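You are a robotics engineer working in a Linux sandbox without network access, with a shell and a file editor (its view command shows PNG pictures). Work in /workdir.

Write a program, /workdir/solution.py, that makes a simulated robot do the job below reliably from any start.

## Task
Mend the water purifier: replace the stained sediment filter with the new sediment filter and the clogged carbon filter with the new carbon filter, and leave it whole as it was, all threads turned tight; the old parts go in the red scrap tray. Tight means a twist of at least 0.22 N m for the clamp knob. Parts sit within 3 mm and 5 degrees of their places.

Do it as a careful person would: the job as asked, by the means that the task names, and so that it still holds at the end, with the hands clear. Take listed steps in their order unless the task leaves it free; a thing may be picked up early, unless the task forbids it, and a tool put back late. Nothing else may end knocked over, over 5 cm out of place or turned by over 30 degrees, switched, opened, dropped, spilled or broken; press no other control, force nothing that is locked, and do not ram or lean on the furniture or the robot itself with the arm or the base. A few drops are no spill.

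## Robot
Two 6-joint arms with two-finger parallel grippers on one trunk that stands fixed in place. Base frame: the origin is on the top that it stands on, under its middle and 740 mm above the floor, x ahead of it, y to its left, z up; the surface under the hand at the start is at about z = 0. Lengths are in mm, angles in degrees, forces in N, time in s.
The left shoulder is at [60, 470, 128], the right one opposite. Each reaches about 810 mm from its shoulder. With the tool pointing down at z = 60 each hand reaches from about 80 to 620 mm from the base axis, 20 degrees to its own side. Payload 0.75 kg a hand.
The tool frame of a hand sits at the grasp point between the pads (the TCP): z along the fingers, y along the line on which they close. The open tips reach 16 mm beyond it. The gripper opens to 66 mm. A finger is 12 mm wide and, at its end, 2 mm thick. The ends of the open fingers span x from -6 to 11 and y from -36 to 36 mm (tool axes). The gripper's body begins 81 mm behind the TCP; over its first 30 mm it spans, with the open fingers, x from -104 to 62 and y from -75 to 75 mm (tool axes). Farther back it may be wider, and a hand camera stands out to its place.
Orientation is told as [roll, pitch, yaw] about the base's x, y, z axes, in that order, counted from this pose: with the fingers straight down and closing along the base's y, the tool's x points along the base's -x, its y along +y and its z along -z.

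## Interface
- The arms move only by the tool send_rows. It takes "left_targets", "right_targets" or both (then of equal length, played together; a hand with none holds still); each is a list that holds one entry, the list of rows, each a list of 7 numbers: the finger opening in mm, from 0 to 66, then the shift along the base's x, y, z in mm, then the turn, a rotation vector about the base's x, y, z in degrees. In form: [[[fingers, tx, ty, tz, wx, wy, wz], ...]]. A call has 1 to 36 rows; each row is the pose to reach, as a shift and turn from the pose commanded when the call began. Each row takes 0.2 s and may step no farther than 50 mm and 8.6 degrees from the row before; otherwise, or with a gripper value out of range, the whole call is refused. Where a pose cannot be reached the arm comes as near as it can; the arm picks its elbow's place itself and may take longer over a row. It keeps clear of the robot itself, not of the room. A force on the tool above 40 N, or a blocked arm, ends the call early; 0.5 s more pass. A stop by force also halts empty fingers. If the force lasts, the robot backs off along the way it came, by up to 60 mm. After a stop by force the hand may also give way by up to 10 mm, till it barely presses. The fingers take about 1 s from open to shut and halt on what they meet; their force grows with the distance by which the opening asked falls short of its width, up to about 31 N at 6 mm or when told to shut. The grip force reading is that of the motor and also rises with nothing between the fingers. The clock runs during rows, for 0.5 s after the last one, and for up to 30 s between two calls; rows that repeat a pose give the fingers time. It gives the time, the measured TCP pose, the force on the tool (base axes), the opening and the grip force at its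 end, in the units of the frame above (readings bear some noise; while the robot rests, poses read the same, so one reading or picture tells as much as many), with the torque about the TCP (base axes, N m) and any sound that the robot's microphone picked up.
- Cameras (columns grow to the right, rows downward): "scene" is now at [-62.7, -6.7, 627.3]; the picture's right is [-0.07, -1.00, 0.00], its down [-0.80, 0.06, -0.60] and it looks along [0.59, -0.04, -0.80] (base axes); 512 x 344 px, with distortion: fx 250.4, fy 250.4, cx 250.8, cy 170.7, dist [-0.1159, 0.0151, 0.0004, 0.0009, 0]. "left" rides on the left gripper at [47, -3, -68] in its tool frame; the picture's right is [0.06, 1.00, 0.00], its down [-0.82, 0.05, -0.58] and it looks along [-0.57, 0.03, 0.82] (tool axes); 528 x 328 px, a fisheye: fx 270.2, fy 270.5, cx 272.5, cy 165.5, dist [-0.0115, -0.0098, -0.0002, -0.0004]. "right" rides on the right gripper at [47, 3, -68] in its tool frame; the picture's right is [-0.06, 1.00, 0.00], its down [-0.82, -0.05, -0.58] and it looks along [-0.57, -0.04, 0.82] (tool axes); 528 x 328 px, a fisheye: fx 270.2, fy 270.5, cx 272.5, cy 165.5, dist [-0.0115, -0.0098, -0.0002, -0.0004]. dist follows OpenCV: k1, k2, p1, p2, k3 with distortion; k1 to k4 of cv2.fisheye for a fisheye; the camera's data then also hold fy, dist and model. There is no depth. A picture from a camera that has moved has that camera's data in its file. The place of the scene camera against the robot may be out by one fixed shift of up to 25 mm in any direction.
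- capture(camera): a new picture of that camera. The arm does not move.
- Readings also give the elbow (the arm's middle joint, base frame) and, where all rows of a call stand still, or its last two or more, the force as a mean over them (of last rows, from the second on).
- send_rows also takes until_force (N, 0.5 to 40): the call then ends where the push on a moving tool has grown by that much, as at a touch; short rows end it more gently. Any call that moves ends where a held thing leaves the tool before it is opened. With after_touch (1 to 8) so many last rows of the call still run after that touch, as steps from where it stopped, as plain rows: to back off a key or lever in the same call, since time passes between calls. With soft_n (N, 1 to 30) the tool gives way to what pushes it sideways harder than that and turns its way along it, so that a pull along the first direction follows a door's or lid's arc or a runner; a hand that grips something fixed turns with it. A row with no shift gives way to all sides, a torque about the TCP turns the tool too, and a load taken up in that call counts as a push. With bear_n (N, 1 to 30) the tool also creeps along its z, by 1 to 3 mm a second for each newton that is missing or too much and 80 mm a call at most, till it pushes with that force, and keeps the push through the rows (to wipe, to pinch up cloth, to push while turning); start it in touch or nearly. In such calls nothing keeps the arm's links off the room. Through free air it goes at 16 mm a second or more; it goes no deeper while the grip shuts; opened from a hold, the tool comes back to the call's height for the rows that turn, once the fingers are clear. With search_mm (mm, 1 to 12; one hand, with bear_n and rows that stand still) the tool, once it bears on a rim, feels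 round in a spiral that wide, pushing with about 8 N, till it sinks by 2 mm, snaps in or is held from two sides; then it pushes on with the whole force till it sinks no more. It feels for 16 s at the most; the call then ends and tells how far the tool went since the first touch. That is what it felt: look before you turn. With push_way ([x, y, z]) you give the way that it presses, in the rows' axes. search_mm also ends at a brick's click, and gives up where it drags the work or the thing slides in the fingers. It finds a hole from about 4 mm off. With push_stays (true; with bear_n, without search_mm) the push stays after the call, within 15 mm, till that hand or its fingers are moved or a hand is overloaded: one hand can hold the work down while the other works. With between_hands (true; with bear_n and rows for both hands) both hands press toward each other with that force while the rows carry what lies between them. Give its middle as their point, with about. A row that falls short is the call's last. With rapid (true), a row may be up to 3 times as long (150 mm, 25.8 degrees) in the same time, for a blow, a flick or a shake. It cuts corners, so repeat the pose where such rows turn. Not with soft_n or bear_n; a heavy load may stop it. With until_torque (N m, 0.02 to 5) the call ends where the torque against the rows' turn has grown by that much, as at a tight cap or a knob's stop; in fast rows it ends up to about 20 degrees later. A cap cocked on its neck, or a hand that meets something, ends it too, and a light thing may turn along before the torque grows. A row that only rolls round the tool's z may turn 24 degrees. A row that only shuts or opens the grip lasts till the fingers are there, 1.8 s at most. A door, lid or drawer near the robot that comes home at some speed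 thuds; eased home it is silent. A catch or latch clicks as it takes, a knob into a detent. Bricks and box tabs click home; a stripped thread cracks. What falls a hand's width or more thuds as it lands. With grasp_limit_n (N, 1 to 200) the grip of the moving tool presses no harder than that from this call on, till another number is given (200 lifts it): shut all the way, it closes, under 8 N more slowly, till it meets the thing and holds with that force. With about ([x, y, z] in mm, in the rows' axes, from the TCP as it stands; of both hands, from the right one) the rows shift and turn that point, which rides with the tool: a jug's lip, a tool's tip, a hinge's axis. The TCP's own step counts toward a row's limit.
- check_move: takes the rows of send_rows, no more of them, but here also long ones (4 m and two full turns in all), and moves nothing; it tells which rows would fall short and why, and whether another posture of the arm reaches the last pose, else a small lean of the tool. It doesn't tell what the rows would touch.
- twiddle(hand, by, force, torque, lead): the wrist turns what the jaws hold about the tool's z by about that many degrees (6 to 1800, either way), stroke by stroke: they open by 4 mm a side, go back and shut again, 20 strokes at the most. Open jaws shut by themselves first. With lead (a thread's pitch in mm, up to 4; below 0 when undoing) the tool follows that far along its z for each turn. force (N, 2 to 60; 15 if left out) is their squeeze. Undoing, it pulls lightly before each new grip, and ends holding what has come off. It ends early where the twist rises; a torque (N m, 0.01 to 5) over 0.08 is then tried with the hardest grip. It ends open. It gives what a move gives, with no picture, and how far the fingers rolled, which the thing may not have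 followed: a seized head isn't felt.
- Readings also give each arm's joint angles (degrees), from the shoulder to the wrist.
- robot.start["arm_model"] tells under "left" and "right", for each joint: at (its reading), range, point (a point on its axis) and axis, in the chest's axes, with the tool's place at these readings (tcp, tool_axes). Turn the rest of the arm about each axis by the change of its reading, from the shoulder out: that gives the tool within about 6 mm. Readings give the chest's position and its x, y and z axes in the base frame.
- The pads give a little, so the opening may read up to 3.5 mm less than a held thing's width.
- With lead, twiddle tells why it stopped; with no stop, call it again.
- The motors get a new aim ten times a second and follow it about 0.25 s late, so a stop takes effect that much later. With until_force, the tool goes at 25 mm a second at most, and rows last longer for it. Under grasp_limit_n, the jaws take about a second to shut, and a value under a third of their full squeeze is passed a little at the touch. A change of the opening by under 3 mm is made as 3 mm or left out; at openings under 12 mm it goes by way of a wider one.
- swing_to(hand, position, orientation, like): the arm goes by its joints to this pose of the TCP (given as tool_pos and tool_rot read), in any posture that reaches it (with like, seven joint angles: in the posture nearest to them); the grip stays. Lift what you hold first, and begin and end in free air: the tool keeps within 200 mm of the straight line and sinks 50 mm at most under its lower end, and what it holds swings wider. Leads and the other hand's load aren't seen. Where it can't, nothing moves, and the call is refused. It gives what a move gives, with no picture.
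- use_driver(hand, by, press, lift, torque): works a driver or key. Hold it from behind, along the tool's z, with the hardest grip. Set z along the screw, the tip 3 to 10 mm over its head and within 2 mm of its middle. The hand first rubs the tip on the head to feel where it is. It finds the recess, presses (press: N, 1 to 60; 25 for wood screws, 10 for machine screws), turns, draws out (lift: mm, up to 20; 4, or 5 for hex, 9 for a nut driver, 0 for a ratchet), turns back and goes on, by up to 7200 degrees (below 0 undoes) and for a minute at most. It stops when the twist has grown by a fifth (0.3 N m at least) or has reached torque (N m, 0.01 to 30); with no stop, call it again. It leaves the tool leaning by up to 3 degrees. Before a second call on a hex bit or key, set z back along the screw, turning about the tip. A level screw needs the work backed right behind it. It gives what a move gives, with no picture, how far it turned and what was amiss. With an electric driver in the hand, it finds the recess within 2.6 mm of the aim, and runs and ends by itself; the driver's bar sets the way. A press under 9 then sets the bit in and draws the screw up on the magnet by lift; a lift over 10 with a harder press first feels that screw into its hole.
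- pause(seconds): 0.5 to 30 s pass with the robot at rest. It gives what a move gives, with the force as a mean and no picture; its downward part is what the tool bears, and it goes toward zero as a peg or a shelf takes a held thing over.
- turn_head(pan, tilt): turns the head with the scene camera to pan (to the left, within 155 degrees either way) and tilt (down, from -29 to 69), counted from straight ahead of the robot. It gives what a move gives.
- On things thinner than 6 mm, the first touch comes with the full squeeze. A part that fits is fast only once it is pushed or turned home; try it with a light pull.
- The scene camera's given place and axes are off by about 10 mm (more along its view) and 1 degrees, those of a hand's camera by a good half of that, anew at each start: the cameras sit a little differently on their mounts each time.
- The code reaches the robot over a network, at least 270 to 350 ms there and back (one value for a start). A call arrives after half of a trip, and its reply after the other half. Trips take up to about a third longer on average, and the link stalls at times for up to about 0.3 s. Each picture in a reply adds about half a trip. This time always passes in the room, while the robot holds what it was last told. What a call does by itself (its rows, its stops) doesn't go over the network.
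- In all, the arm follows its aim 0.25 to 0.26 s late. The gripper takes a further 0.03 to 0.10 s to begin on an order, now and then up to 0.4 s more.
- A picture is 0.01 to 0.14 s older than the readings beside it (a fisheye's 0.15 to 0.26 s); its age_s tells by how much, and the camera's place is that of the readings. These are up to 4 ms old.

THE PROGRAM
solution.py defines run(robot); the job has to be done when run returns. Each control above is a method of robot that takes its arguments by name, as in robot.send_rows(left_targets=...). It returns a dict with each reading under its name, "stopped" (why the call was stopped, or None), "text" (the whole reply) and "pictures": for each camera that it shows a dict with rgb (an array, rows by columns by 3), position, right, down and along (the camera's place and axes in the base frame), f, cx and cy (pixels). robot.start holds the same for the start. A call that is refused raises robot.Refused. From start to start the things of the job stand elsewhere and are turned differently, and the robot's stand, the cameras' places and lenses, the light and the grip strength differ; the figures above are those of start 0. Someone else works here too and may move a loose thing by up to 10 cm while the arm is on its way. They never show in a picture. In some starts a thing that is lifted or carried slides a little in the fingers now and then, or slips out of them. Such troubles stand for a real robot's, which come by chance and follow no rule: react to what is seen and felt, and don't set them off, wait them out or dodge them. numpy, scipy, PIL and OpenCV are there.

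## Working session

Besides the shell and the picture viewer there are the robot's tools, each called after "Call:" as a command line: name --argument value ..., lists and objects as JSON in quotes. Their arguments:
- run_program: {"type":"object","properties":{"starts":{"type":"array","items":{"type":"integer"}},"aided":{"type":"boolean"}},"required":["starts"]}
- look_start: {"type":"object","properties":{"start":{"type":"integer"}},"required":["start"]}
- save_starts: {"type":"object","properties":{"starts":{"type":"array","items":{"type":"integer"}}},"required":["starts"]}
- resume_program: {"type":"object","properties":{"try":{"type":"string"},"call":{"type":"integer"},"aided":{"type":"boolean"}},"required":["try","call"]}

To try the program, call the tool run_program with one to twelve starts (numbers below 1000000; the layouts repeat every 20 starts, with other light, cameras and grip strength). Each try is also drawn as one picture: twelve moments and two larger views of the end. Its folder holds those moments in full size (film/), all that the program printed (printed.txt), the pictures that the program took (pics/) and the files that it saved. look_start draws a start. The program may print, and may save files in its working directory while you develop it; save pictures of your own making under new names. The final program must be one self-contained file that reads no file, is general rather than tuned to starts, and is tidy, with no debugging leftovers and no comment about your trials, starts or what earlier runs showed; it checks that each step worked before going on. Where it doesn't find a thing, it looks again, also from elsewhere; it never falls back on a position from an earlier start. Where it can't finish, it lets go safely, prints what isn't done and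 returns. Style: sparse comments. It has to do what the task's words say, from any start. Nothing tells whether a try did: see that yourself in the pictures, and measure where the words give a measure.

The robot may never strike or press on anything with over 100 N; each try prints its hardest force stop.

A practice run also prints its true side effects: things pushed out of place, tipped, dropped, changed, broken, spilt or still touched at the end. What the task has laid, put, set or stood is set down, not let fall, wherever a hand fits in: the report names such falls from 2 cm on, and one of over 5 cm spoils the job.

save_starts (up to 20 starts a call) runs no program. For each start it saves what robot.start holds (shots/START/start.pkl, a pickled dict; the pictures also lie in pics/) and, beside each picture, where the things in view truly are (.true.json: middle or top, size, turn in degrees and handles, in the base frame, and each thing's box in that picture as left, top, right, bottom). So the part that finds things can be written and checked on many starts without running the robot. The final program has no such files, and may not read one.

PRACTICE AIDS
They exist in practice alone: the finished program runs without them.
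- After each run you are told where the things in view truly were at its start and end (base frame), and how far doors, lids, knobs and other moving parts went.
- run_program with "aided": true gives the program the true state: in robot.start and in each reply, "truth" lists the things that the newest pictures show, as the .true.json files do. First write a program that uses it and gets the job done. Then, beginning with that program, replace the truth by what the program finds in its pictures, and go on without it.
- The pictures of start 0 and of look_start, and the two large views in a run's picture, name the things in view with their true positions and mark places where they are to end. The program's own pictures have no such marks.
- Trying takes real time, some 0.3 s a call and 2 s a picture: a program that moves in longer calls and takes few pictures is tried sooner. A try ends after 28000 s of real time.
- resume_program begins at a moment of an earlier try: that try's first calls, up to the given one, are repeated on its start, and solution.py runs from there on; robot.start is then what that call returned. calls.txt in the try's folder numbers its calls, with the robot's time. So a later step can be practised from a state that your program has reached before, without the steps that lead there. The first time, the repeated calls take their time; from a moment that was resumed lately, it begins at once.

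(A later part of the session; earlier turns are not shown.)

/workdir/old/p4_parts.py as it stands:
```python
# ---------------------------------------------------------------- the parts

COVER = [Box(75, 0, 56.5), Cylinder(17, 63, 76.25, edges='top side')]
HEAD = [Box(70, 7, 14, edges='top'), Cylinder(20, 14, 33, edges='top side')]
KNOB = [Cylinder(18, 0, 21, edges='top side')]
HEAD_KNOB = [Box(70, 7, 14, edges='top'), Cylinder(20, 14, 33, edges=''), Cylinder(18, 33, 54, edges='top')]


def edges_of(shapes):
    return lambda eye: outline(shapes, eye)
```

View /workdir/v/m.png

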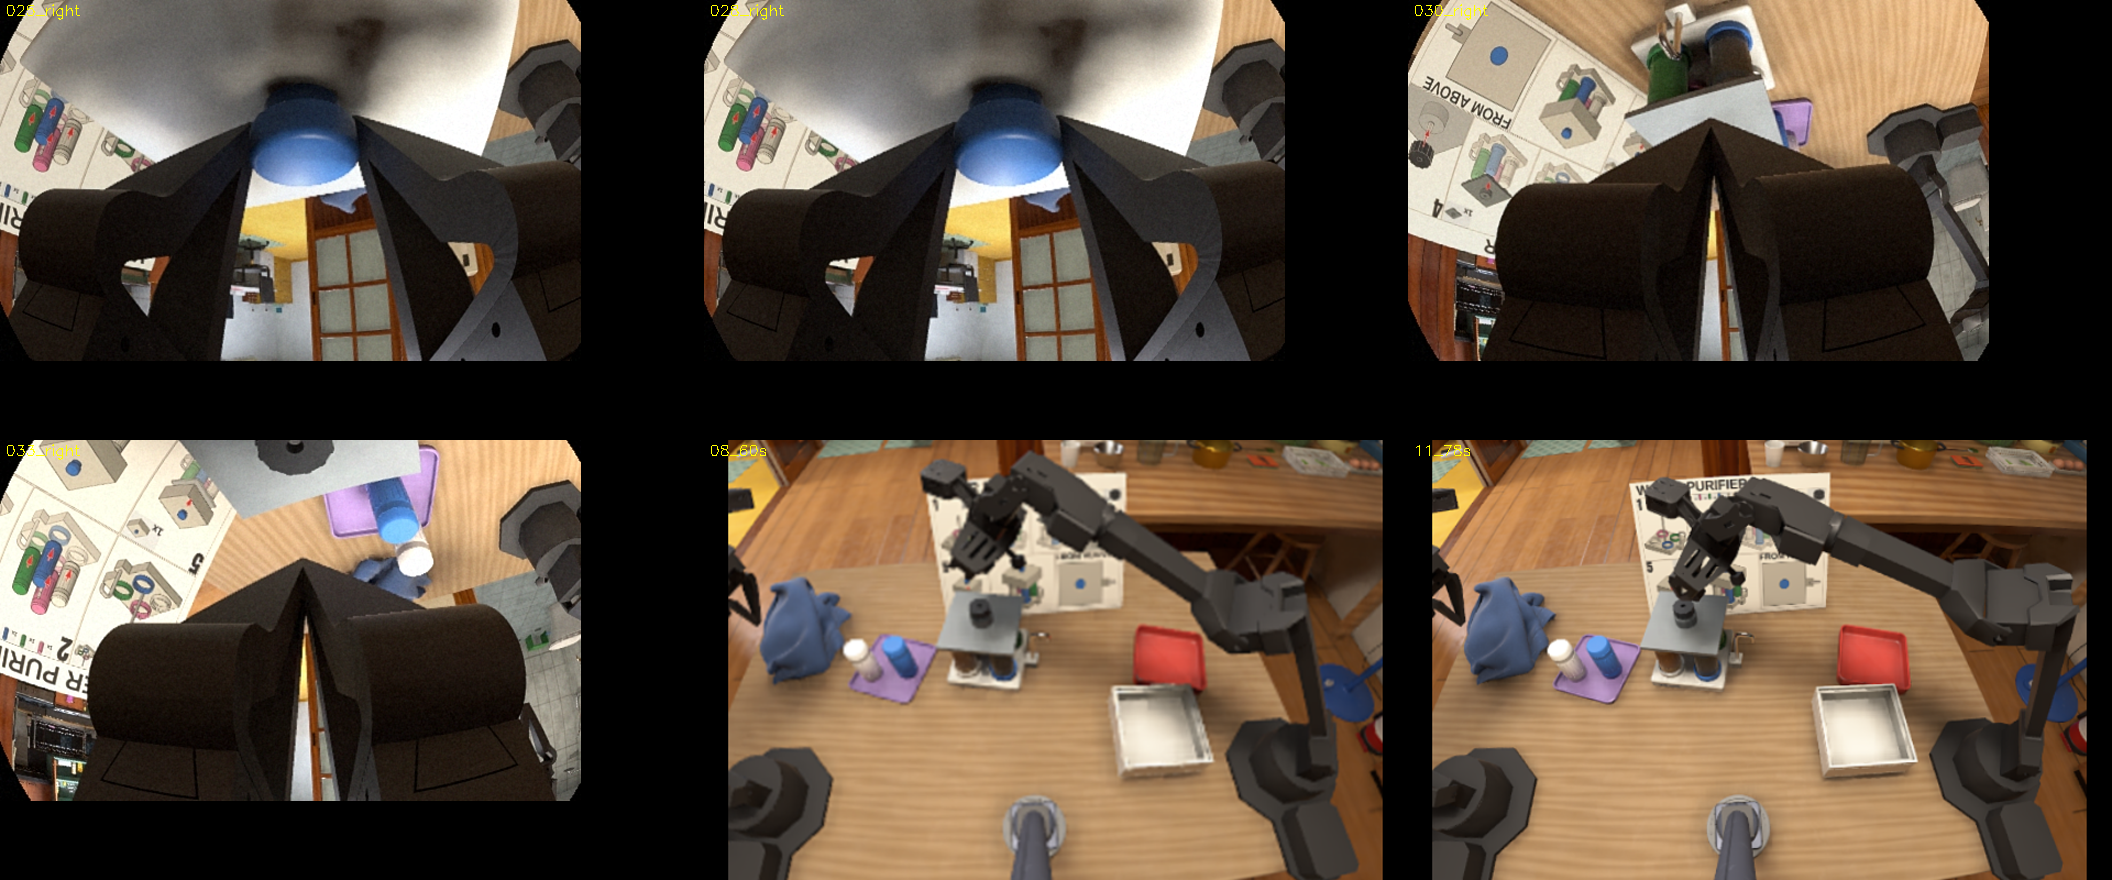

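```bash
cd /workdir && ls && ls dev runs | head -80 && wc -l dev/p*.py && cat mk.sh && cat dev/p0_head.py dev/p1_geom.py
```

```text
__pycache__
dev
kin.py
mk.sh
mont.py
old
pics
runs
shots
solution.py
start0
v
dev:
a1.py
a10.py
a2.py
a3.py
a4.py
a5.py
a6.py
a7.py
a8.py
a9.py
cam.py
dbg.py
e1.py
e10.py
e11.py
e12.py
e13.py
e2.py
e3.py
e4.py
e5.py
e6.py
e7.py
e8.py
e9.py
lib0.py
p0_head.py
p1_geom.py
p2_pic.py
p3_fit.py
p4_parts.py
p5_hand.py
p6_job.py
tools.py
trace.py
zoom.py

runs:
002_start1
003_start0
004_start0
005_start6
006_start6
007_start6
008_start0
008_start6
009_start1
010_start0
011_start1
012_start14
013_start14
014_start14
015_start14
016_start14
016_start16
016_start2
016_start5
017_start16
017_start2
017_start36
   15 dev/p0_head.py
  111 dev/p1_geom.py
  113 dev/p2_pic.py
  268 dev/p3_fit.py
   52 dev/p4_parts.py
  194 dev/p5_hand.py
  233 dev/p6_job.py
  986 total
#!/bin/bash
# mk.sh script [run checkpoint-name]
cd /workdir; cat dev/p[0-9]_*.py dev/dbg.py > solution.py
if [ -n "$2" ]; then f=$(ls runs/$2/ck_$3_*.pkl | tail -1); n=${f##*_}; n=${n%.pkl}; echo "CALL0=$n" >> solution.py; echo "STATE='$(base64 -w0 $f)'" >> solution.py; echo "resume runs/$2 call $n"; fi
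cat dev/$1.py >> solution.py; python3 -m py_compile solution.py
"""Replace the sediment and carbon filters of the water purifier.

Poses are 4 x 4 matrices in mm; angles are in degrees. The arms' readings are too coarse for this
job, so every part is measured in the hand's camera by fitting its outline to the picture.
"""
import copy
import functools
import itertools

import cv2
import numpy as np
from scipy import ndimage
from scipy.optimize import least_squares
from scipy.spatial.transform import Rotation

# ---------------------------------------------------------------- geometry

X, Y, Z = np.eye(3)
DOWN = np.diag([-1.0, 1.0, -1.0])
SHOULDER = {'left': np.array([60.0, 470.0, 128.0]), 'right': np.array([60.0, -470.0, 128.0])}
OTHER = {'left': 'right', 'right': 'left'}
WRIST_TO_TCP = 199.7
ARM_SPAN = 605.9
inv = np.linalg.inv
norm = np.linalg.norm


def rot(vector):
    return cv2.Rodrigues(np.radians(np.asarray(vector, float)))[0]


def rotvec(R):
    return np.degrees(Rotation.from_matrix(R).as_rotvec())


def pose(p=(0, 0, 0), R=None):
    T = np.eye(4)
    T[:3, 3] = p
    if R is not None:
        T[:3, :3] = R
    return T


def upright(x, y, z=0.0, yaw=0.0):
    return pose((x, y, z), rot(Z * yaw))


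def shifted(T, by):
    return pose(by) @ T


def apply(T, points):
    return np.asarray(points, float) @ T[:3, :3].T + T[:3, 3]


def unit(v):
    return v / (norm(v, axis=-1, keepdims=True) + 1e-12)


def wrap(angle, period=360.0):
    return (angle + period / 2) % period - period / 2


def heading(v):
    return np.degrees(np.arctan2(v[1], v[0]))


def yaw_of(T):
    return heading(T[:3, 0])


def lean_of(T):
    return np.degrees(np.arccos(np.clip(T[2, 2], -1, 1)))


def align(a, b):
    """The smallest rotation that takes direction a to direction b."""
    axis = np.cross(a, b)
    return rot(unit(axis) * np.degrees(np.arctan2(norm(axis), np.dot(a, b))))


def bearing(hand, p):
    return heading(np.asarray(p)[:2] - SHOULDER[hand][:2])


def pointing(yaw, tilt=0.0):
    """Fingers down, their tips swung forward by tilt along the heading yaw."""
    return rot(Z * yaw) @ rot(-Y * tilt) @ DOWN


def slack(hand, T):
    """How far the wrist is from the arm's full stretch at this tool pose."""
    return ARM_SPAN - norm(T[:3, 3] - T[:3, 2] * WRIST_TO_TCP - SHOULDER[hand])


def joints(hand, T):
    """The six joint angles of a tool pose, elbow up."""
    wrist = T[:3, 3] - T[:3, 2] * WRIST_TO_TCP - SHOULDER[hand]
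    upper, crank = np.hypot(59.6, 300), np.degrees(np.arctan2(59.6, 300))
    bend = np.arccos(np.clip((wrist @ wrist - upper ** 2 - 300 ** 2) / (600 * upper), -1, 1))
    raised = np.arctan2(norm(wrist[:2]), wrist[2]) - np.arctan2(300 * np.sin(bend), upper + 300 * np.cos(bend))
    forearm = rot(Z * heading(wrist)) @ rot(Y * np.degrees(raised + bend))
    return np.array([heading(wrist), np.degrees(raised) - crank, np.degrees(bend) + crank,
                     *Rotation.from_matrix(forearm.T @ T[:3, :3]).as_euler('ZYZ', degrees=True)])


def tool_at(hand, q):
    upper = rot(Z * q[0]) @ rot(Y * q[1])
    forearm = upper @ rot(Y * q[2])
    R = forearm @ rot(Z * q[3]) @ rot(Y * q[4]) @ rot(Z * q[5])
    return pose(SHOULDER[hand] + upper @ [59.6, 0, 300] + forearm[:, 2] * 300 + R[:, 2] * WRIST_TO_TCP, R)


def spin_of(hand, T):
    """The tool's turn about the vertical, counted from the arm's own plane."""
    flat = align(T[:3, 2], -Z) @ T[:3, :3]
    return wrap(heading(-flat[:, 0]) - bearing(hand, T[:3, 3] - T[:3, 2] * WRIST_TO_TCP))


def between(hand, A, B, share):
    """A pose on the straight way from A to B that keeps the wrist within its range."""
    p, z = A[:3, 3] + (B[:3, 3] - A[:3, 3]) * share, unit(A[:3, 2] + (B[:3, 2] - A[:3, 2]) * share)
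    first, last = (bearing(hand, T[:3, 3] - T[:3, 2] * WRIST_TO_TCP) + spin_of(hand, T) for T in (A, B))
    return pose(p, align(-Z, z) @ pointing(first + (last - first) * share))
```

```bash
cd /workdir && cat dev/p2_pic.py dev/p3_fit.py
```

```text
# ---------------------------------------------------------------- pictures

# Hue and its tolerance, then the ranges of saturation and of brightness.
TINTS = {'blue': (214, 14, 0.38, 1, 0.12, 1), 'red': (4, 10, 0.55, 1, 0.2, 1), 'purple': (282, 25, 0.17, 0.5, 0.25, 1),
         'green': (132, 25, 0.25, 1, 0.08, 1), 'pink': (322, 22, 0.14, 0.7, 0.2, 1), 'brown': (27, 12, 0.3, 1, 0.08, 1),
         'white': (0, 180, 0, 0.2, 0.5, 1), 'grey': (0, 180, 0, 0.22, 0.14, 0.9), 'black': (0, 180, 0, 1, 0, 0.22)}


class Picture:
    def __init__(self, data):
        self.rgb = data['rgb'].astype(np.float32)
        self.smooth = cv2.GaussianBlur(self.rgb, (0, 0), 0.8)
        self.focal = np.array([data['f'], data['fy']])
        self.centre = np.array([data['cx'], data['cy']])
        self.dist = np.asarray(data['dist'], float)
        self.fisheye = data['model'] == 'fisheye'
        u, _, vt = np.linalg.svd(np.array([data['right'], data['down'], data['along']]).T)
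        self.pose = pose(data['position'], u @ vt)
        self.size = self.rgb.shape[1::-1]
        cols, rows = np.meshgrid(np.arange(self.size[0]), np.arange(self.size[1]))
        radius = np.hypot(cols - self.centre[0], rows - self.centre[1])
        self.clear = (cols > 2) & (rows > 2) & (cols < self.size[0] - 3) & (rows < self.size[1] - 3)
        if self.fisheye:
            self.clear &= radius < 268

    def project(self, P):
        """Camera frame to pixels."""
        k = self.dist
        if self.fisheye:
            r = np.hypot(P[..., 0], P[..., 1]) + 1e-9
            angle = np.arctan2(r, P[..., 2])
            t = np.minimum(angle, 1.4) ** 2
            gain = angle * (1 + t * (k[0] + t * (k[1] + t * (k[2] + t * k[3])))) / r
        else:
            depth = np.maximum(P[..., 2], 1.0)
            t = np.minimum((P[..., 0] ** 2 + P[..., 1] ** 2) / depth ** 2, 3.0)
            gain = (1 + t * (k[0] + t * (k[1] + t * k[4]))) / depth
        return P[..., :2] * gain[..., None] * self.focal + self.centre

    def rays(self, pixels):
        """Pixels to unit directions in the camera frame."""
        xy = (np.asarray(pixels, float) - self.centre) / self.focal
        seen = norm(xy, axis=-1) + 1e-9
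        k = self.dist if self.fisheye else self.dist[[0, 1, 4, 4]] * [1, 1, 1, 0]
        r = seen
        for _ in range(12):
            t = r * r
            r = seen / (1 + t * (k[0] + t * (k[1] + t * (k[2] + t * k[3]))))
        angle = r if self.fisheye else np.arctan(r)
        return np.concatenate([xy * (np.sin(angle) / seen)[..., None], np.cos(angle)[..., None]], -1)

    def shows(self, uv):
        cols = np.clip(np.rint(uv[..., 0]).astype(int), 0, self.size[0] - 1)
        rows = np.clip(np.rint(uv[..., 1]).astype(int), 0, self.size[1] - 1)
        return self.clear[rows, cols]

    def colours(self, uv):
        flat = np.asarray(uv, np.float32).reshape(len(uv), -1, 2)
        found = cv2.remap(self.smooth, flat, None, cv2.INTER_LINEAR, borderMode=cv2.BORDER_REPLICATE)
        return found.reshape(*np.shape(uv)[:-1], 3)

    def outline(self, points, tangents):
        """Pixels and picture normals of edge points given in the camera frame."""
        uv = self.project(points)
        along = unit(self.project(points + 0.2 * tangents) - uv)
        return uv, along[:, ::-1] * [1, -1]

    def crossings(self, uv, normals, reach, sign=0):
        """Offsets and strengths (0 to 1) of the picture's edges along each normal."""
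        steps = np.arange(-reach - 1, reach + 1.01, 0.5)
        line = uv[:, None] + steps[:, None] * normals[:, None]
        aside = normals[:, None, ::-1] * [1.5, -1.5]
        profile = (self.colours(line) + self.colours(line + aside) + self.colours(line - aside)) / 3
        change = profile[:, 2:] - profile[:, :-2]
        slope = norm(change, axis=-1)
        slope[np.reshape(sign, (-1, 1)) * change.sum(-1) < 0] = 0
        before, at, after = slope[:, :-2], slope[:, 1:-1], slope[:, 2:]
        peak = (at >= before) & (at > after) & self.shows(line[:, 2:-2])
        offsets = steps[2:-2] + 0.25 * (before - after) / np.minimum(before - 2 * at + after, -1e-6) * peak
        contrast = np.maximum(at - 1.5, 0) / (profile[:, 2:-2].mean(-1) + 30)
        return offsets, peak * contrast / (contrast + 0.08)

    def tints(self):
        """How well each pixel matches each tint, from 0 to 1."""
        hue, saturation, value = cv2.split(cv2.cvtColor(self.smooth / 255, cv2.COLOR_RGB2HSV))
        beyond = [np.max([(np.abs(wrap(hue - middle)) - tolerance) / 10, (pale - saturation) / 0.08,
                          (saturation - deep) / 0.08, (dark - value) / 0.1, (value - bright) / 0.12], 0)
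                  for middle, tolerance, pale, deep, dark, bright in TINTS.values()]
        return np.where(self.clear, np.clip(1 - np.array(beyond), 0, 1), 0.35)

    def sample(self, maps, layers, points):
        """Values of stacked maps at points given in the camera frame."""
        uv = np.rint(self.project(points.astype(np.float32))).astype(int)
        return maps[layers, np.clip(uv[..., 1], 0, self.size[1] - 1), np.clip(uv[..., 0], 0, self.size[0] - 1)]

    def edge_maps(self):
        """Nearness to an edge, for each of eight directions of its normal."""
        soft = cv2.GaussianBlur(self.rgb, (0, 0), 1.2)
        dx, dy = (cv2.Sobel(soft, cv2.CV_32F, i, 1 - i, scale=1 / 8) for i in (1, 0))
        light = soft.mean(-1) + 30
        maps = []
        for a in np.arange(8) * np.pi / 8:
            across = norm(dx * np.cos(a) + dy * np.sin(a), axis=-1)
            along = norm(dy * np.cos(a) - dx * np.sin(a), axis=-1)
            contrast = (np.maximum(across - 1.5 * along - 1.0, 0) / light).astype(np.float32)
            strength = contrast / (contrast + 0.06) * self.clear
            strength = cv2.GaussianBlur(cv2.dilate(strength, np.ones((3, 3))), (0, 0), 1.5)
            maps.append(np.where(self.clear, strength, 0.2))
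        return np.array(maps, np.float32)


# ---------------------------------------------------------------- outline fitting

def line(a, b, spacing):
    a, b = np.asarray(a, float), np.asarray(b, float)
    n = max(2, int(norm(b - a) / spacing))
    return a + (b - a) * ((np.arange(n) + 0.5) / n)[:, None], np.tile(unit(b - a), (n, 1))


class Cylinder:
    def __init__(self, radius, z0, z1, at=(0, 0), edges='top side foot', solid=True):
        self.radius, self.z0, self.z1, self.edges, self.solid = radius, z0, z1, edges, solid
        self.at = np.array([*at, 0.0])

    def rim(self, z, n=24):
        a = np.arange(n) * 2 * np.pi / n
        out = np.stack([np.cos(a), np.sin(a), 0 * a], 1)
        return self.at + self.radius * out + Z * z, np.cross(Z, out)

    def corners(self):
        return np.vstack([self.rim(self.z0)[0], self.rim(self.z1)[0]])

    def outline(self, eye):
        n = int(max(12, 2.2 * self.radius))
        parts = [self.rim(z, n) for z, name in ((self.z1, 'top'), (self.z0, 'foot')) if name in self.edges]
        toward = eye - self.at
        distance = norm(toward[:2])
        if 'side' in self.edges and distance > self.radius + 2:
            for side in (1, -1):
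                a = np.arctan2(toward[1], toward[0]) + side * np.arccos(self.radius / distance)
                p = self.at + self.radius * np.array([np.cos(a), np.sin(a), 0])
                parts.append(line(p + Z * self.z0, p + Z * self.z1, 4.0))
        return parts

    def crossing(self, points, rays):
        p, d = (points - self.at)[:, :2], rays[:, :2]
        a, b = (d * d).sum(1) + 1e-9, (p * d).sum(1)
        root = np.sqrt(np.maximum(b * b - a * ((p * p).sum(1) - (self.radius - 0.3) ** 2), 0))
        return (-b - root) / a, (-b + root) / a


class Box:
    def __init__(self, half, z0, z1, at=(0, 0), edges='top side foot', solid=True, chamfer=3.0):
        self.half, self.z0, self.z1, self.edges, self.solid = np.ones(2) * half, z0, z1, edges, solid
        self.at, self.chamfer = np.array([*at, 0.0]), chamfer

    @property
    def plan(self):
        return self.at + np.array([[1, 1, 0], [-1, 1, 0], [-1, -1, 0], [1, -1, 0]]) * [*self.half, 0]

    def corners(self):
        return np.array([a + (b - a) * s + Z * z for a, b in zip(self.plan, np.roll(self.plan, 1, 0))
                         for s in np.arange(0, 1, 0.1) for z in (self.z0, self.z1)])

    def outline(self, eye):
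        parts = []
        for a, b in zip(self.plan, np.roll(self.plan, -1, 0)):
            cut = unit(b - a) * self.chamfer
            for z, name in ((self.z1, 'top'), (self.z0, 'foot')):
                if name in self.edges:
                    parts.append(line(a + cut + Z * z, b - cut + Z * z, 4.0 if name == 'top' else 7.0))
            if 'side' in self.edges:
                parts.append(line(a + Z * self.z0, a + Z * self.z1, 6.0))
        return parts

    def crossing(self, points, rays):
        p, d = (points - self.at)[:, :2], rays[:, :2] + 1e-9
        a, b = (0.3 - self.half - p) / d, (self.half - 0.3 - p) / d
        return np.minimum(a, b).max(1), np.maximum(a, b).min(1)


class Model:
    """Solids and coloured spots about an origin at the thing's foot. It looks alike after a turn by period."""

    def __init__(self, shapes, spots, period):
        self.shapes, self.spots, self.period = shapes, spots, period
        corners = np.vstack([shape.corners() for shape in shapes])
        self.radius, self.height = norm(corners[:, :2], axis=1).max(), corners[:, 2].max()

    def joined(self, other, at):
        shapes = [copy.copy(shape) for shape in other.shapes]
        for shape in shapes:
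            shape.at, shape.z0, shape.z1 = shape.at + [*at[:2], 0], shape.z0 + at[2], shape.z1 + at[2]
        return Model(self.shapes + shapes, self.spots + [(tint, points + at) for tint, points in other.spots], self.period)

    def visible(self, points, eye):
        rays = eye - points + 1e-9
        seen = np.ones(len(points), bool)
        for shape in self.shapes:
            if shape.solid:
                first, last = shape.crossing(points, rays)
                low, high = np.sort([(z - points[:, 2]) / rays[:, 2] for z in (shape.z0 + 0.3, shape.z1 - 0.3)], 0)
                seen &= np.maximum(np.maximum(first, low), 0) >= np.minimum(np.minimum(last, high), 1)
        return seen

    def edges(self, eye):
        """Points and tangents of the edges that can be seen from eye."""
        points, tangents = (np.vstack(column) for column in zip(*(e for shape in self.shapes for e in shape.outline(eye))))
        seen = self.visible(points, eye)
        return points[seen], tangents[seen]

    def dots(self, eye):
        """The spots that can be seen from eye, and for each the index of its tint."""
        points = np.vstack([points for _, points in self.spots])
        tints = np.concatenate([[list(TINTS).index(tint)] * len(points) for tint, points in self.spots])
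        seen = self.visible(points, eye)
        return points[seen], tints[seen]


def hide(picture, polygon, margin=3):
    mask = np.zeros(picture.clear.shape, np.uint8)
    corners = [np.rint(np.clip(polygon, -2000, 2000)).astype(np.int32)]
    cv2.fillPoly(mask, corners, 1)
    cv2.polylines(mask, corners, True, 1, 2 * margin)
    picture.clear = picture.clear & (mask == 0)


def hide_shapes(picture, shapes, T, margin=3):
    for shape in shapes:
        uv = picture.project(apply(T, shape.corners())).astype(np.float32)
        hide(picture, cv2.convexHull(uv)[:, 0], margin)


def nudged(T, step):
    return T @ pose(step[:3], rot(step[3:]))


def difference(A, B):
    D = inv(A) @ B
    return np.concatenate([D[:3, 3], rotvec(D[:3, :3])])


def refine(picture, edges, T, prior, spread, reaches=(7, 4, 2.5, 2), sign=0):
    """Pull the pose T (camera frame) onto the picture's edges. Gives it, its share of matched edge and their count."""
    weight = 1 / np.asarray(spread, float) ** 2
    for reach in reaches:
        points, tangents = edges(inv(T)[:3, 3])
        uv, normals = picture.outline(apply(T, points), tangents @ T[:3, :3].T)
        shown = picture.shows(uv)
        if shown.sum() < 8:
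            return T, 0.0, 0
        points, uv, normals = points[shown], uv[shown], normals[shown]
        offsets, strengths = picture.crossings(uv, normals, reach, sign)
        index = np.arange(len(uv))
        for width in (reach * 0.7, reach * 0.45, reach * 0.3):
            moved = ((picture.project(apply(T, points)) - uv) * normals).sum(1)
            slopes = np.stack([((picture.project(apply(nudged(T, step), points)) - uv) * normals).sum(1) - moved
                               for step in np.eye(6) * 0.05], 1) / 0.05
            gaps = offsets - moved[:, None]
            votes = strengths / (1 + (gaps / width) ** 2)
            best = votes.argmax(1)
            gap, strength = gaps[index, best], strengths[index, best]
            trust = strength / (1 + (gap / width) ** 2) ** 2 / max(width, 1.0) ** 2
            T = nudged(T, np.linalg.solve(slopes.T @ (slopes * trust[:, None]) + np.diag(weight),
                                          slopes.T @ (trust * gap) - weight * difference(prior, T)))
    matched = np.minimum(strength / 0.45, 1) * np.exp(-0.5 * (gap / 1.0) ** 2)
    return T, matched.mean(), len(matched)


def slide(picture, edges, T, window, keep):
    """The best shifts of the outline across the picture, as (score, pose)."""
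    points, tangents = edges(inv(T)[:3, 3])
    placed = apply(T, points)
    uv, normals = picture.outline(placed, tangents @ T[:3, :3].T)
    near = (placed[:, 2] > 0) & (np.abs(uv - np.divide(picture.size, 2)) < np.divide(picture.size, 2) + window).all(1)
    if near.sum() < 8:
        return []
    uv, normals = uv[near], normals[near]
    way = np.rint(np.arctan2(normals[:, 1], normals[:, 0]) / np.pi * 8).astype(int) % 8
    steps = np.arange(-window, window + 1, 2)
    cols, rows = (np.clip(np.rint(uv[:, i, None] + steps).astype(int), 0, picture.size[i] - 1) for i in (0, 1))
    score = (picture.edge_maps[way[:, None, None], rows[:, :, None], cols[:, None, :]] - 0.2).sum(0) / np.sqrt(len(uv))
    peaks = np.argwhere(score == ndimage.maximum_filter(score, 5))
    middle = np.median(uv, 0)
    found = []
    for r, c in sorted(peaks, key=lambda rc: -score[tuple(rc)])[:keep]:
        turn = align(picture.rays(middle), picture.rays(middle + steps[[c, r]]))
        found.append((score[r, c], pose(R=turn) @ T))
    return found


def steps(limit, step):
    n = int(np.ceil(limit / step - 0.3))
    return np.linspace(-limit, limit, 2 * n + 1) if n > 0 else np.zeros(1)


def sweep(picture, model, camera, guess, radius, lift, turn, keep, edges=True):
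    """Try level poses on a grid round the guess. Gives the best few as (score, pose)."""
    eye = inv(camera)[:3, 3]
    grain = (3 if edges else 6) * norm(apply(guess, Z * model.height) - eye) / picture.focal[0]
    across = steps(radius, grain)
    shifts = np.stack(np.meshgrid(across, across, steps(lift, 2 * grain), indexing='ij'), -1)
    offsets = (shifts @ camera[:3, :3].T)[..., None, :]
    yaws = steps(min(turn, model.period / 2), np.degrees(grain / model.radius) * (1.5 if edges else 2.5))
    scores = []
    for yaw in yaws:
        T = camera @ guess @ pose(R=rot(Z * yaw))
        points, tints = model.dots(inv(T)[:3, 3])
        thin = slice(None, None, len(points) // 50 + 1)
        score = 0.5 * picture.sample(picture.tints, tints[thin], apply(T, points[thin]) + offsets).mean(-1)
        if edges:
            points, tangents = model.edges(inv(T)[:3, 3])
            uv, normals = picture.outline(apply(T, points), tangents @ T[:3, :3].T)
            near = np.flatnonzero((np.abs(uv - picture.centre) < picture.centre + 40).all(1))
            near = near[::len(near) // 130 + 1]
            ways = np.rint(np.arctan2(normals[near, 1], normals[near, 0]) / np.pi * 8).astype(int) % 8
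            score += picture.sample(picture.edge_maps, ways, apply(T, points[near]) + offsets).sum(-1) / max(len(near), 30)
        scores.append(ndimage.gaussian_filter(score, 0 if edges else 1))
    scores = np.array(scores)
    peaks = np.argwhere(scores == ndimage.maximum_filter(scores, 5))
    return [(scores[tuple(i)], shifted(guess, shifts[tuple(i[1:])]) @ pose(R=rot(Z * yaws[i[0]])))
            for i in peaks[np.argsort(-scores[tuple(peaks.T)])[:keep]]]


def tint_share(picture, model, T):
    points, tints = model.dots(inv(T)[:3, 3])
    shown = picture.shows(picture.project(apply(T, points)))
    return picture.sample(picture.tints, tints[shown], apply(T, points[shown])).mean() if shown.sum() > 2 else 0.0


def locate(picture, model, camera, guess, radius, lift, turn, lean):
    """Search a picture for a standing thing. Gives its pose in the camera frame and the shares of matched edge and tint."""
    guesses = [guess]
    near = 25 * norm(apply(camera @ guess, Z * model.height)) / picture.focal[0]
    if radius > near:
        guesses = [T for _, T in sweep(picture, model, camera, guess, radius, 0, turn, 3, edges=False)] + guesses
    starts = [start for T in guesses for start in sweep(picture, model, camera, T, min(radius, near), lift, turn, 2)]
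    spread = [15, 15, lift + 1, lean, lean, 5 if model.period else 0.01]
    fits = []
    for _, T in sorted(starts, key=lambda start: -start[0])[:4]:
        T, share, count = refine(picture, model.edges, camera @ T, camera @ T, spread, reaches=(5, 3.5, 2.5, 2))
        fits.append((T, share * min(count / 30, 1), tint_share(picture, model, T)))
    return max(fits, key=lambda fit: fit[1] + 0.5 * fit[2])


TIP_NEAR, TIP_FAR = np.array([8.69, 0.1, 16.08]), np.array([-1.49, -0.04, 15.91])
FINGER_INSIDE, FINGER_OUTSIDE = np.array([-0.364, 0.101, -1]), np.array([0.18, 0.509, -1])


def finger_outline(opening):
    parts = [line(TIP_NEAR + 20 * FINGER_OUTSIDE, TIP_NEAR + 1.5 * FINGER_OUTSIDE, 1.5),
             line(TIP_NEAR - X, TIP_FAR + X, 1.0),
             line(TIP_FAR + 1.5 * FINGER_INSIDE, TIP_FAR + 45 * FINGER_INSIDE, 2.5)]
    points, tangents = (np.vstack(column) for column in zip(*parts))
    points = points + Y * opening / 2
    return np.vstack([points, points * [1, -1, 1]]), np.vstack([tangents, tangents * [-1, 1, -1]])


def hide_fingers(picture, tool, opening):
    knuckle = TIP_NEAR + 19 * FINGER_OUTSIDE
    path = [knuckle + Y * 250, knuckle + Y * 60, knuckle, TIP_NEAR, TIP_FAR, TIP_FAR + 80 * FINGER_INSIDE]
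    points = np.vstack([np.linspace(a, b, 8) for a, b in zip(path, path[1:])]) + Y * opening / 2
    for side in (1, -1):
        uv = picture.project(apply(tool, points * [1, side, 1]))
        border = picture.centre[0] + side * 400
        hide(picture, np.vstack([uv, [uv[-1, 0], 400], [border, 400], [border, uv[0, 1]]]))


def find_fingers(picture, nominal, opening):
    """The tool's true pose in its camera's frame, from the fingers' outline."""
    edges = lambda eye: finger_outline(opening)
    nominal = nominal @ pose(X * 2.7)
    guesses = [shifted(nominal, Z * depth) for depth in (-14, -7, 0, 7, 14)]
    starts = sorted((s for guess in guesses for s in slide(picture, edges, guess, 36, 2)), key=lambda s: -s[0])
    fits = [refine(picture, edges, pose(T[:3, 3], nominal[:3, :3]), nominal, [5, 5, 7, 0.3, 0.3, 0.4], sign=-1)
            for _, T in starts[:4]]
    return max(fits, key=lambda fit: fit[1])[:2]
```

```bash
cd /workdir && cat dev/p4_parts.py dev/p5_hand.py
```

```text
# ---------------------------------------------------------------- the parts

def circle(radius, z, n=8):
    return Cylinder(radius, z, z).rim(z, n)[0]


def square(half, z):
    return np.array([[x, y, z] for x in (-half, 0, half) for y in (-half, 0, half) if x or y], float)


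def filter_model(tint):
    spots = np.vstack([circle(5, 100, 4), circle(12, 100), *(circle(22, z, 5) for z in (35, 60))])
    return Model([Cylinder(22, 0, 97.5)], [(tint, spots)], 0)


def tray_model(tint, height):
    spots = np.vstack([square(30, 4), square(58, 4)])
    return Model([Box(75, 0, height, edges='top', solid=False, chamfer=16)], [(tint, spots)], 90)


COVER = Model([Box(75, 0, 56.5), Cylinder(17, 63, 76.25, edges='top side')],
              [('blue', np.vstack([circle(4, 78, 4), circle(11, 78, 12)])),
               ('white', np.vstack([square(35, 56.5), square(66, 56.5)]))], 90)
HEAD = Model([Box(70, 7, 14, edges='top'), Cylinder(20, 14, 33, edges='top side')],
             [('grey', np.vstack([circle(14, 33, 4), square(45, 14), square(64, 14)]))], 90)
KNOB = Model([Cylinder(18, 0, 21, edges='top side')], [('black', np.vstack([circle(7, 21, 5), circle(13, 21, 10)]))], 0)

SOCKETS = {'sediment': np.array([-38.0, -38, 26]), 'carbon': np.array([38.0, -38, 26]),
           'membrane': np.array([38.0, 38, 26]), 'mineral': np.array([-38.0, 38, 26])}
HEAD_SEAT, KNOB_SEAT, COVER_SEAT = Z * 119, Z * 152, Z * 125
TAP_REACH = 131.0
BASE = Box(74.5, 0, 26, edges='top', chamfer=8)
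CLOSED_BODY = Model([BASE, Box(56, 26, 126, edges='')], [('white', square(69, 26))], 90)
OPEN_BODY = Model([BASE, Cylinder(4, 26, 164, edges='top side'),
                   *(Cylinder(27.75, 26, 37.5, at[:2], edges='top') for at in SOCKETS.values())],
                  [('white', square(69, 26))], 360)
OPEN_BODY = OPEN_BODY.joined(filter_model('green'), SOCKETS['membrane']).joined(filter_model('pink'), SOCKETS['mineral'])


class Thing:
    """Something loose. The pads take it at the height contact, where it is about width across."""

    def __init__(self, name, own, contact=0.0, width=0.0):
        self.name, self.own, self.contact, self.width = name, own, contact, width
        self.pose = upright(300, 0)
        self.parts = {}

    @property
    def model(self):
        return functools.reduce(lambda model, part: model.joined(part.own, self.parts[part][:3, 3]), self.parts, self.own)


# ---------------------------------------------------------------- the hands

PAD = np.array([2.5, 0, 13])
LENS = np.array([47.0, 0, -68])
SIGHT = rot(-Y * 22) @ Z
SLACK = 12.0


class Trouble(Exception):
    pass


def holding(point, yaw, tilt):
    """The tool pose with the pads at a point."""
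    return pose(point, pointing(yaw, tilt)) @ pose(-PAD)


class Hand:
    """One arm. Its pose is the reading, corrected by what its camera has shown of level things."""

    def __init__(self, robot, name, readings):
        self.robot, self.name, self.readings = robot, name, readings
        self.side = 1 if name == 'left' else -1
        self.opening = 66.0
        self.held, self.grasp = None, np.eye(4)
        self.skew = np.eye(3)
        self.rise = 0.0
        self.aim = DOWN if norm(rotvec(DOWN @ self.reading[:3, :3].T)) < 3 else self.reading[:3, :3]
        self.mount = inv(Picture(robot.start['pictures'][name]).pose) @ self.reading

    def read(self, key):
        return np.asarray(self.readings[f'{self.name}_{key}'], float)

    def call(self, control, **arguments):
        reply = getattr(self.robot, control)(**arguments)
        self.readings.update(reply)
        return reply

    @property
    def reading(self):
        return pose(self.read('tool_pos'), Rotation.from_euler('xyz', self.read('tool_rot'), degrees=True).as_matrix() @ DOWN)

    @property
    def width(self):
        return float(self.read('gripper_width'))

    def about_wrist(self, T, skew, rise):
        wrist = T[:3, 3] - T[:3, 2] * WRIST_TO_TCP
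        swing = rot(Z * bearing(self.name, wrist))
        R = swing @ skew @ swing.T @ T[:3, :3]
        return pose(wrist + R[:, 2] * WRIST_TO_TCP + Z * rise, R)

    @property
    def pose(self):
        return self.about_wrist(self.reading, self.skew, self.rise)

    def level(self, seen, height):
        """Correct the pose by a level thing at a known height, seen at this pose in the tool frame."""
        T = self.reading
        swing = rot(Z * bearing(self.name, T[:3, 3] - T[:3, 2] * WRIST_TO_TCP))
        self.skew = swing.T @ align((T @ seen)[:3, 2], Z) @ swing
        self.rise += height - (self.pose @ seen)[2, 3]

    def send(self, path, **options):
        """Play tool poses as rows. The command keeps the lead that it now has over the reading."""
        now = self.reading
        swing = rot(Z * bearing(self.name, now[:3, 3]))
        lead = swing.T @ self.aim @ now[:3, :3].T @ swing
        rows = []
        for T in path:
            T = self.about_wrist(T, self.skew.T, -self.rise)
            swing = rot(Z * bearing(self.name, T[:3, 3]))
            aim = swing @ lead @ swing.T @ T[:3, :3]
            turn = rotvec(aim @ self.aim.T)
            if rows and norm(turn) > 1 and norm(turn - rows[-1][4:]) > 180:
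                turn = turn - 360 * unit(turn)
            rows.append([self.opening, *(T[:3, 3] - now[:3, 3]), *turn])
        reply = self.call('send_rows', **{f'{self.name}_targets': [np.round(rows, 3).tolist()]}, **options)
        now = self.reading
        if 'now the measured' in (reply['stopped'] or ''):
            aim = now[:3, :3]
        elif reply['stopped'] or norm(rotvec(aim @ now[:3, :3].T)) > 4:
            aim = swing @ lead @ swing.T @ now[:3, :3]
        self.aim = aim
        return reply

    def roll(self, target, by, climb=0.0, rate=20.0, **options):
        """Turn about the tool's own axis, starting from the pose target."""
        n = int(np.ceil(abs(by) / rate))
        shares = [*(np.arange(1, n + 1) / n), 1.0]
        return self.send([shifted(target, Z * climb * s) @ pose(R=rot(Z * by * s)) for s in shares], **options)

    def way(self, target, step):
        start = self.pose
        turn = 4 * norm(difference(start, between(self.name, start, target, 0.25))[3:])
        n = int(np.ceil(1.3 * max(norm(target[:3, 3] - start[:3, 3]) / step, turn / 7.0, 0.1)))
        shares = np.arange(1, n + 1) / n
        return [between(self.name, start, target, s) for s in shares - 0.3 * np.sin(2 * np.pi * shares) / (2 * np.pi)]

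    def wiggle(self, target, size=0.9, rows=12):
        """A fading shake of each joint, which frees it from its friction."""
        q = joints(self.name, target)
        rest = tool_at(self.name, q)
        return [target @ inv(rest) @ tool_at(self.name, q + np.array([1, 1, -1, 1, -1, 1]) * a * (-1) ** i)
                for i, a in enumerate(np.linspace(size, 0.1, rows))]

    def go(self, target, step=25.0, wiggle=False, **options):
        while True:
            path = self.way(target, step) + (self.wiggle(target) if wiggle else []) + [target]
            reply = self.send(path[:36], **options)
            if len(path) <= 36 or reply['stopped']:
                return reply

    def settle(self, target, within=0.6, tries=5, step=25.0):
        for _ in range(tries):
            off = target[:3, 3] - self.pose[:3, 3]
            if norm(off * [1, 1, 0.35]) < within and norm(difference(self.pose, target)[3:]) < within:
                break
            self.go(target, step, wiggle=True)

    def grip(self, opening):
        self.opening = float(opening)
        return self.send([self.pose] * 3)

    def reachable(self, T):
        """The pose, drawn back toward the shoulder as far as the arm's span asks."""
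        back = -(rot(Z * bearing(self.name, T[:3, 3])) @ X)
        for _ in range(60):
            if slack(self.name, T) > SLACK / 2:
                break
            T = shifted(T, 5 * back)
        return T

    def travel(self, target, height):
        """Up to a safe height, across, and down to the target."""
        start = self.pose
        for T in (shifted(T, Z * max(height - T[2, 3], 0)) for T in (start, target)):
            if min(norm(difference(T, end)) for end in (start, target)) > 8:
                self.go(self.reachable(T), 32)
        self.go(target, 32 if target[2, 3] > height - 8 else 20)

    def tilt_for(self, point, yaw):
        """The least tilt with which the pads reach a point."""
        for tilt in range(50):
            if slack(self.name, holding(point, yaw, tilt)) > SLACK:
                return tilt
        return 90

    def viewpoint(self, point, distance):
        for tilt in range(0, 60, 2):
            R = pointing(bearing(self.name, point), tilt)
            T = pose(point - R @ (LENS + distance * SIGHT), R)
            if slack(self.name, T) > SLACK:
                break
        return T

    def picture(self):
        picture = Picture(self.robot.capture(camera=self.name)['pictures'][self.name])
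        hide_fingers(picture, self.mount, self.width)
        return picture

    def calibrate(self):
        picture = Picture(self.robot.capture(camera=self.name)['pictures'][self.name])
        self.mount, share = find_fingers(picture, inv(picture.pose) @ self.reading, self.width)
        return share

    def look(self, thing, radius=12, lift=6, turn=4, picture=None):
        """Measure a standing thing near its last place. Tells whether it is there."""
        picture, model = picture or self.picture(), thing.model
        if self.held:
            hide_shapes(picture, self.held.own.shapes, self.mount @ self.grasp)
        T, share, tint = locate(picture, model, self.mount @ inv(self.pose), thing.pose, radius, lift, turn,
                                4 if model.period else 1)
        seen = inv(self.mount) @ T
        if share < 0.5 or tint < 0.45 or lean_of(self.pose @ seen) > 8:
            return False
        self.level(seen, thing.pose[2, 3])
        T = self.pose @ seen
        thing.pose = upright(*T[:3, 3], yaw_of(T))
        return True

    def inspect(self, picture=None):
        """Measure how the held thing sits in the fingers. Tells whether it could be seen."""
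        picture = picture or self.picture()
        model = self.held.own
        guesses = [self.mount @ pose(PAD + Z * slid) @ pose(R=rot(Y * swing)) @ pose(-PAD) @ self.grasp
                   for slid in (0, 5) for swing in (0, -4, 4)]
        spread = [5, 5, 8, 6, 6, 6 if model.period else 0.01]
        T, share, count = max((refine(picture, model.edges, guess, guess, spread) for guess in guesses), key=lambda fit: fit[1])
        if share > 0.45:
            self.grasp = inv(self.mount) @ T
        return share > 0.45
```

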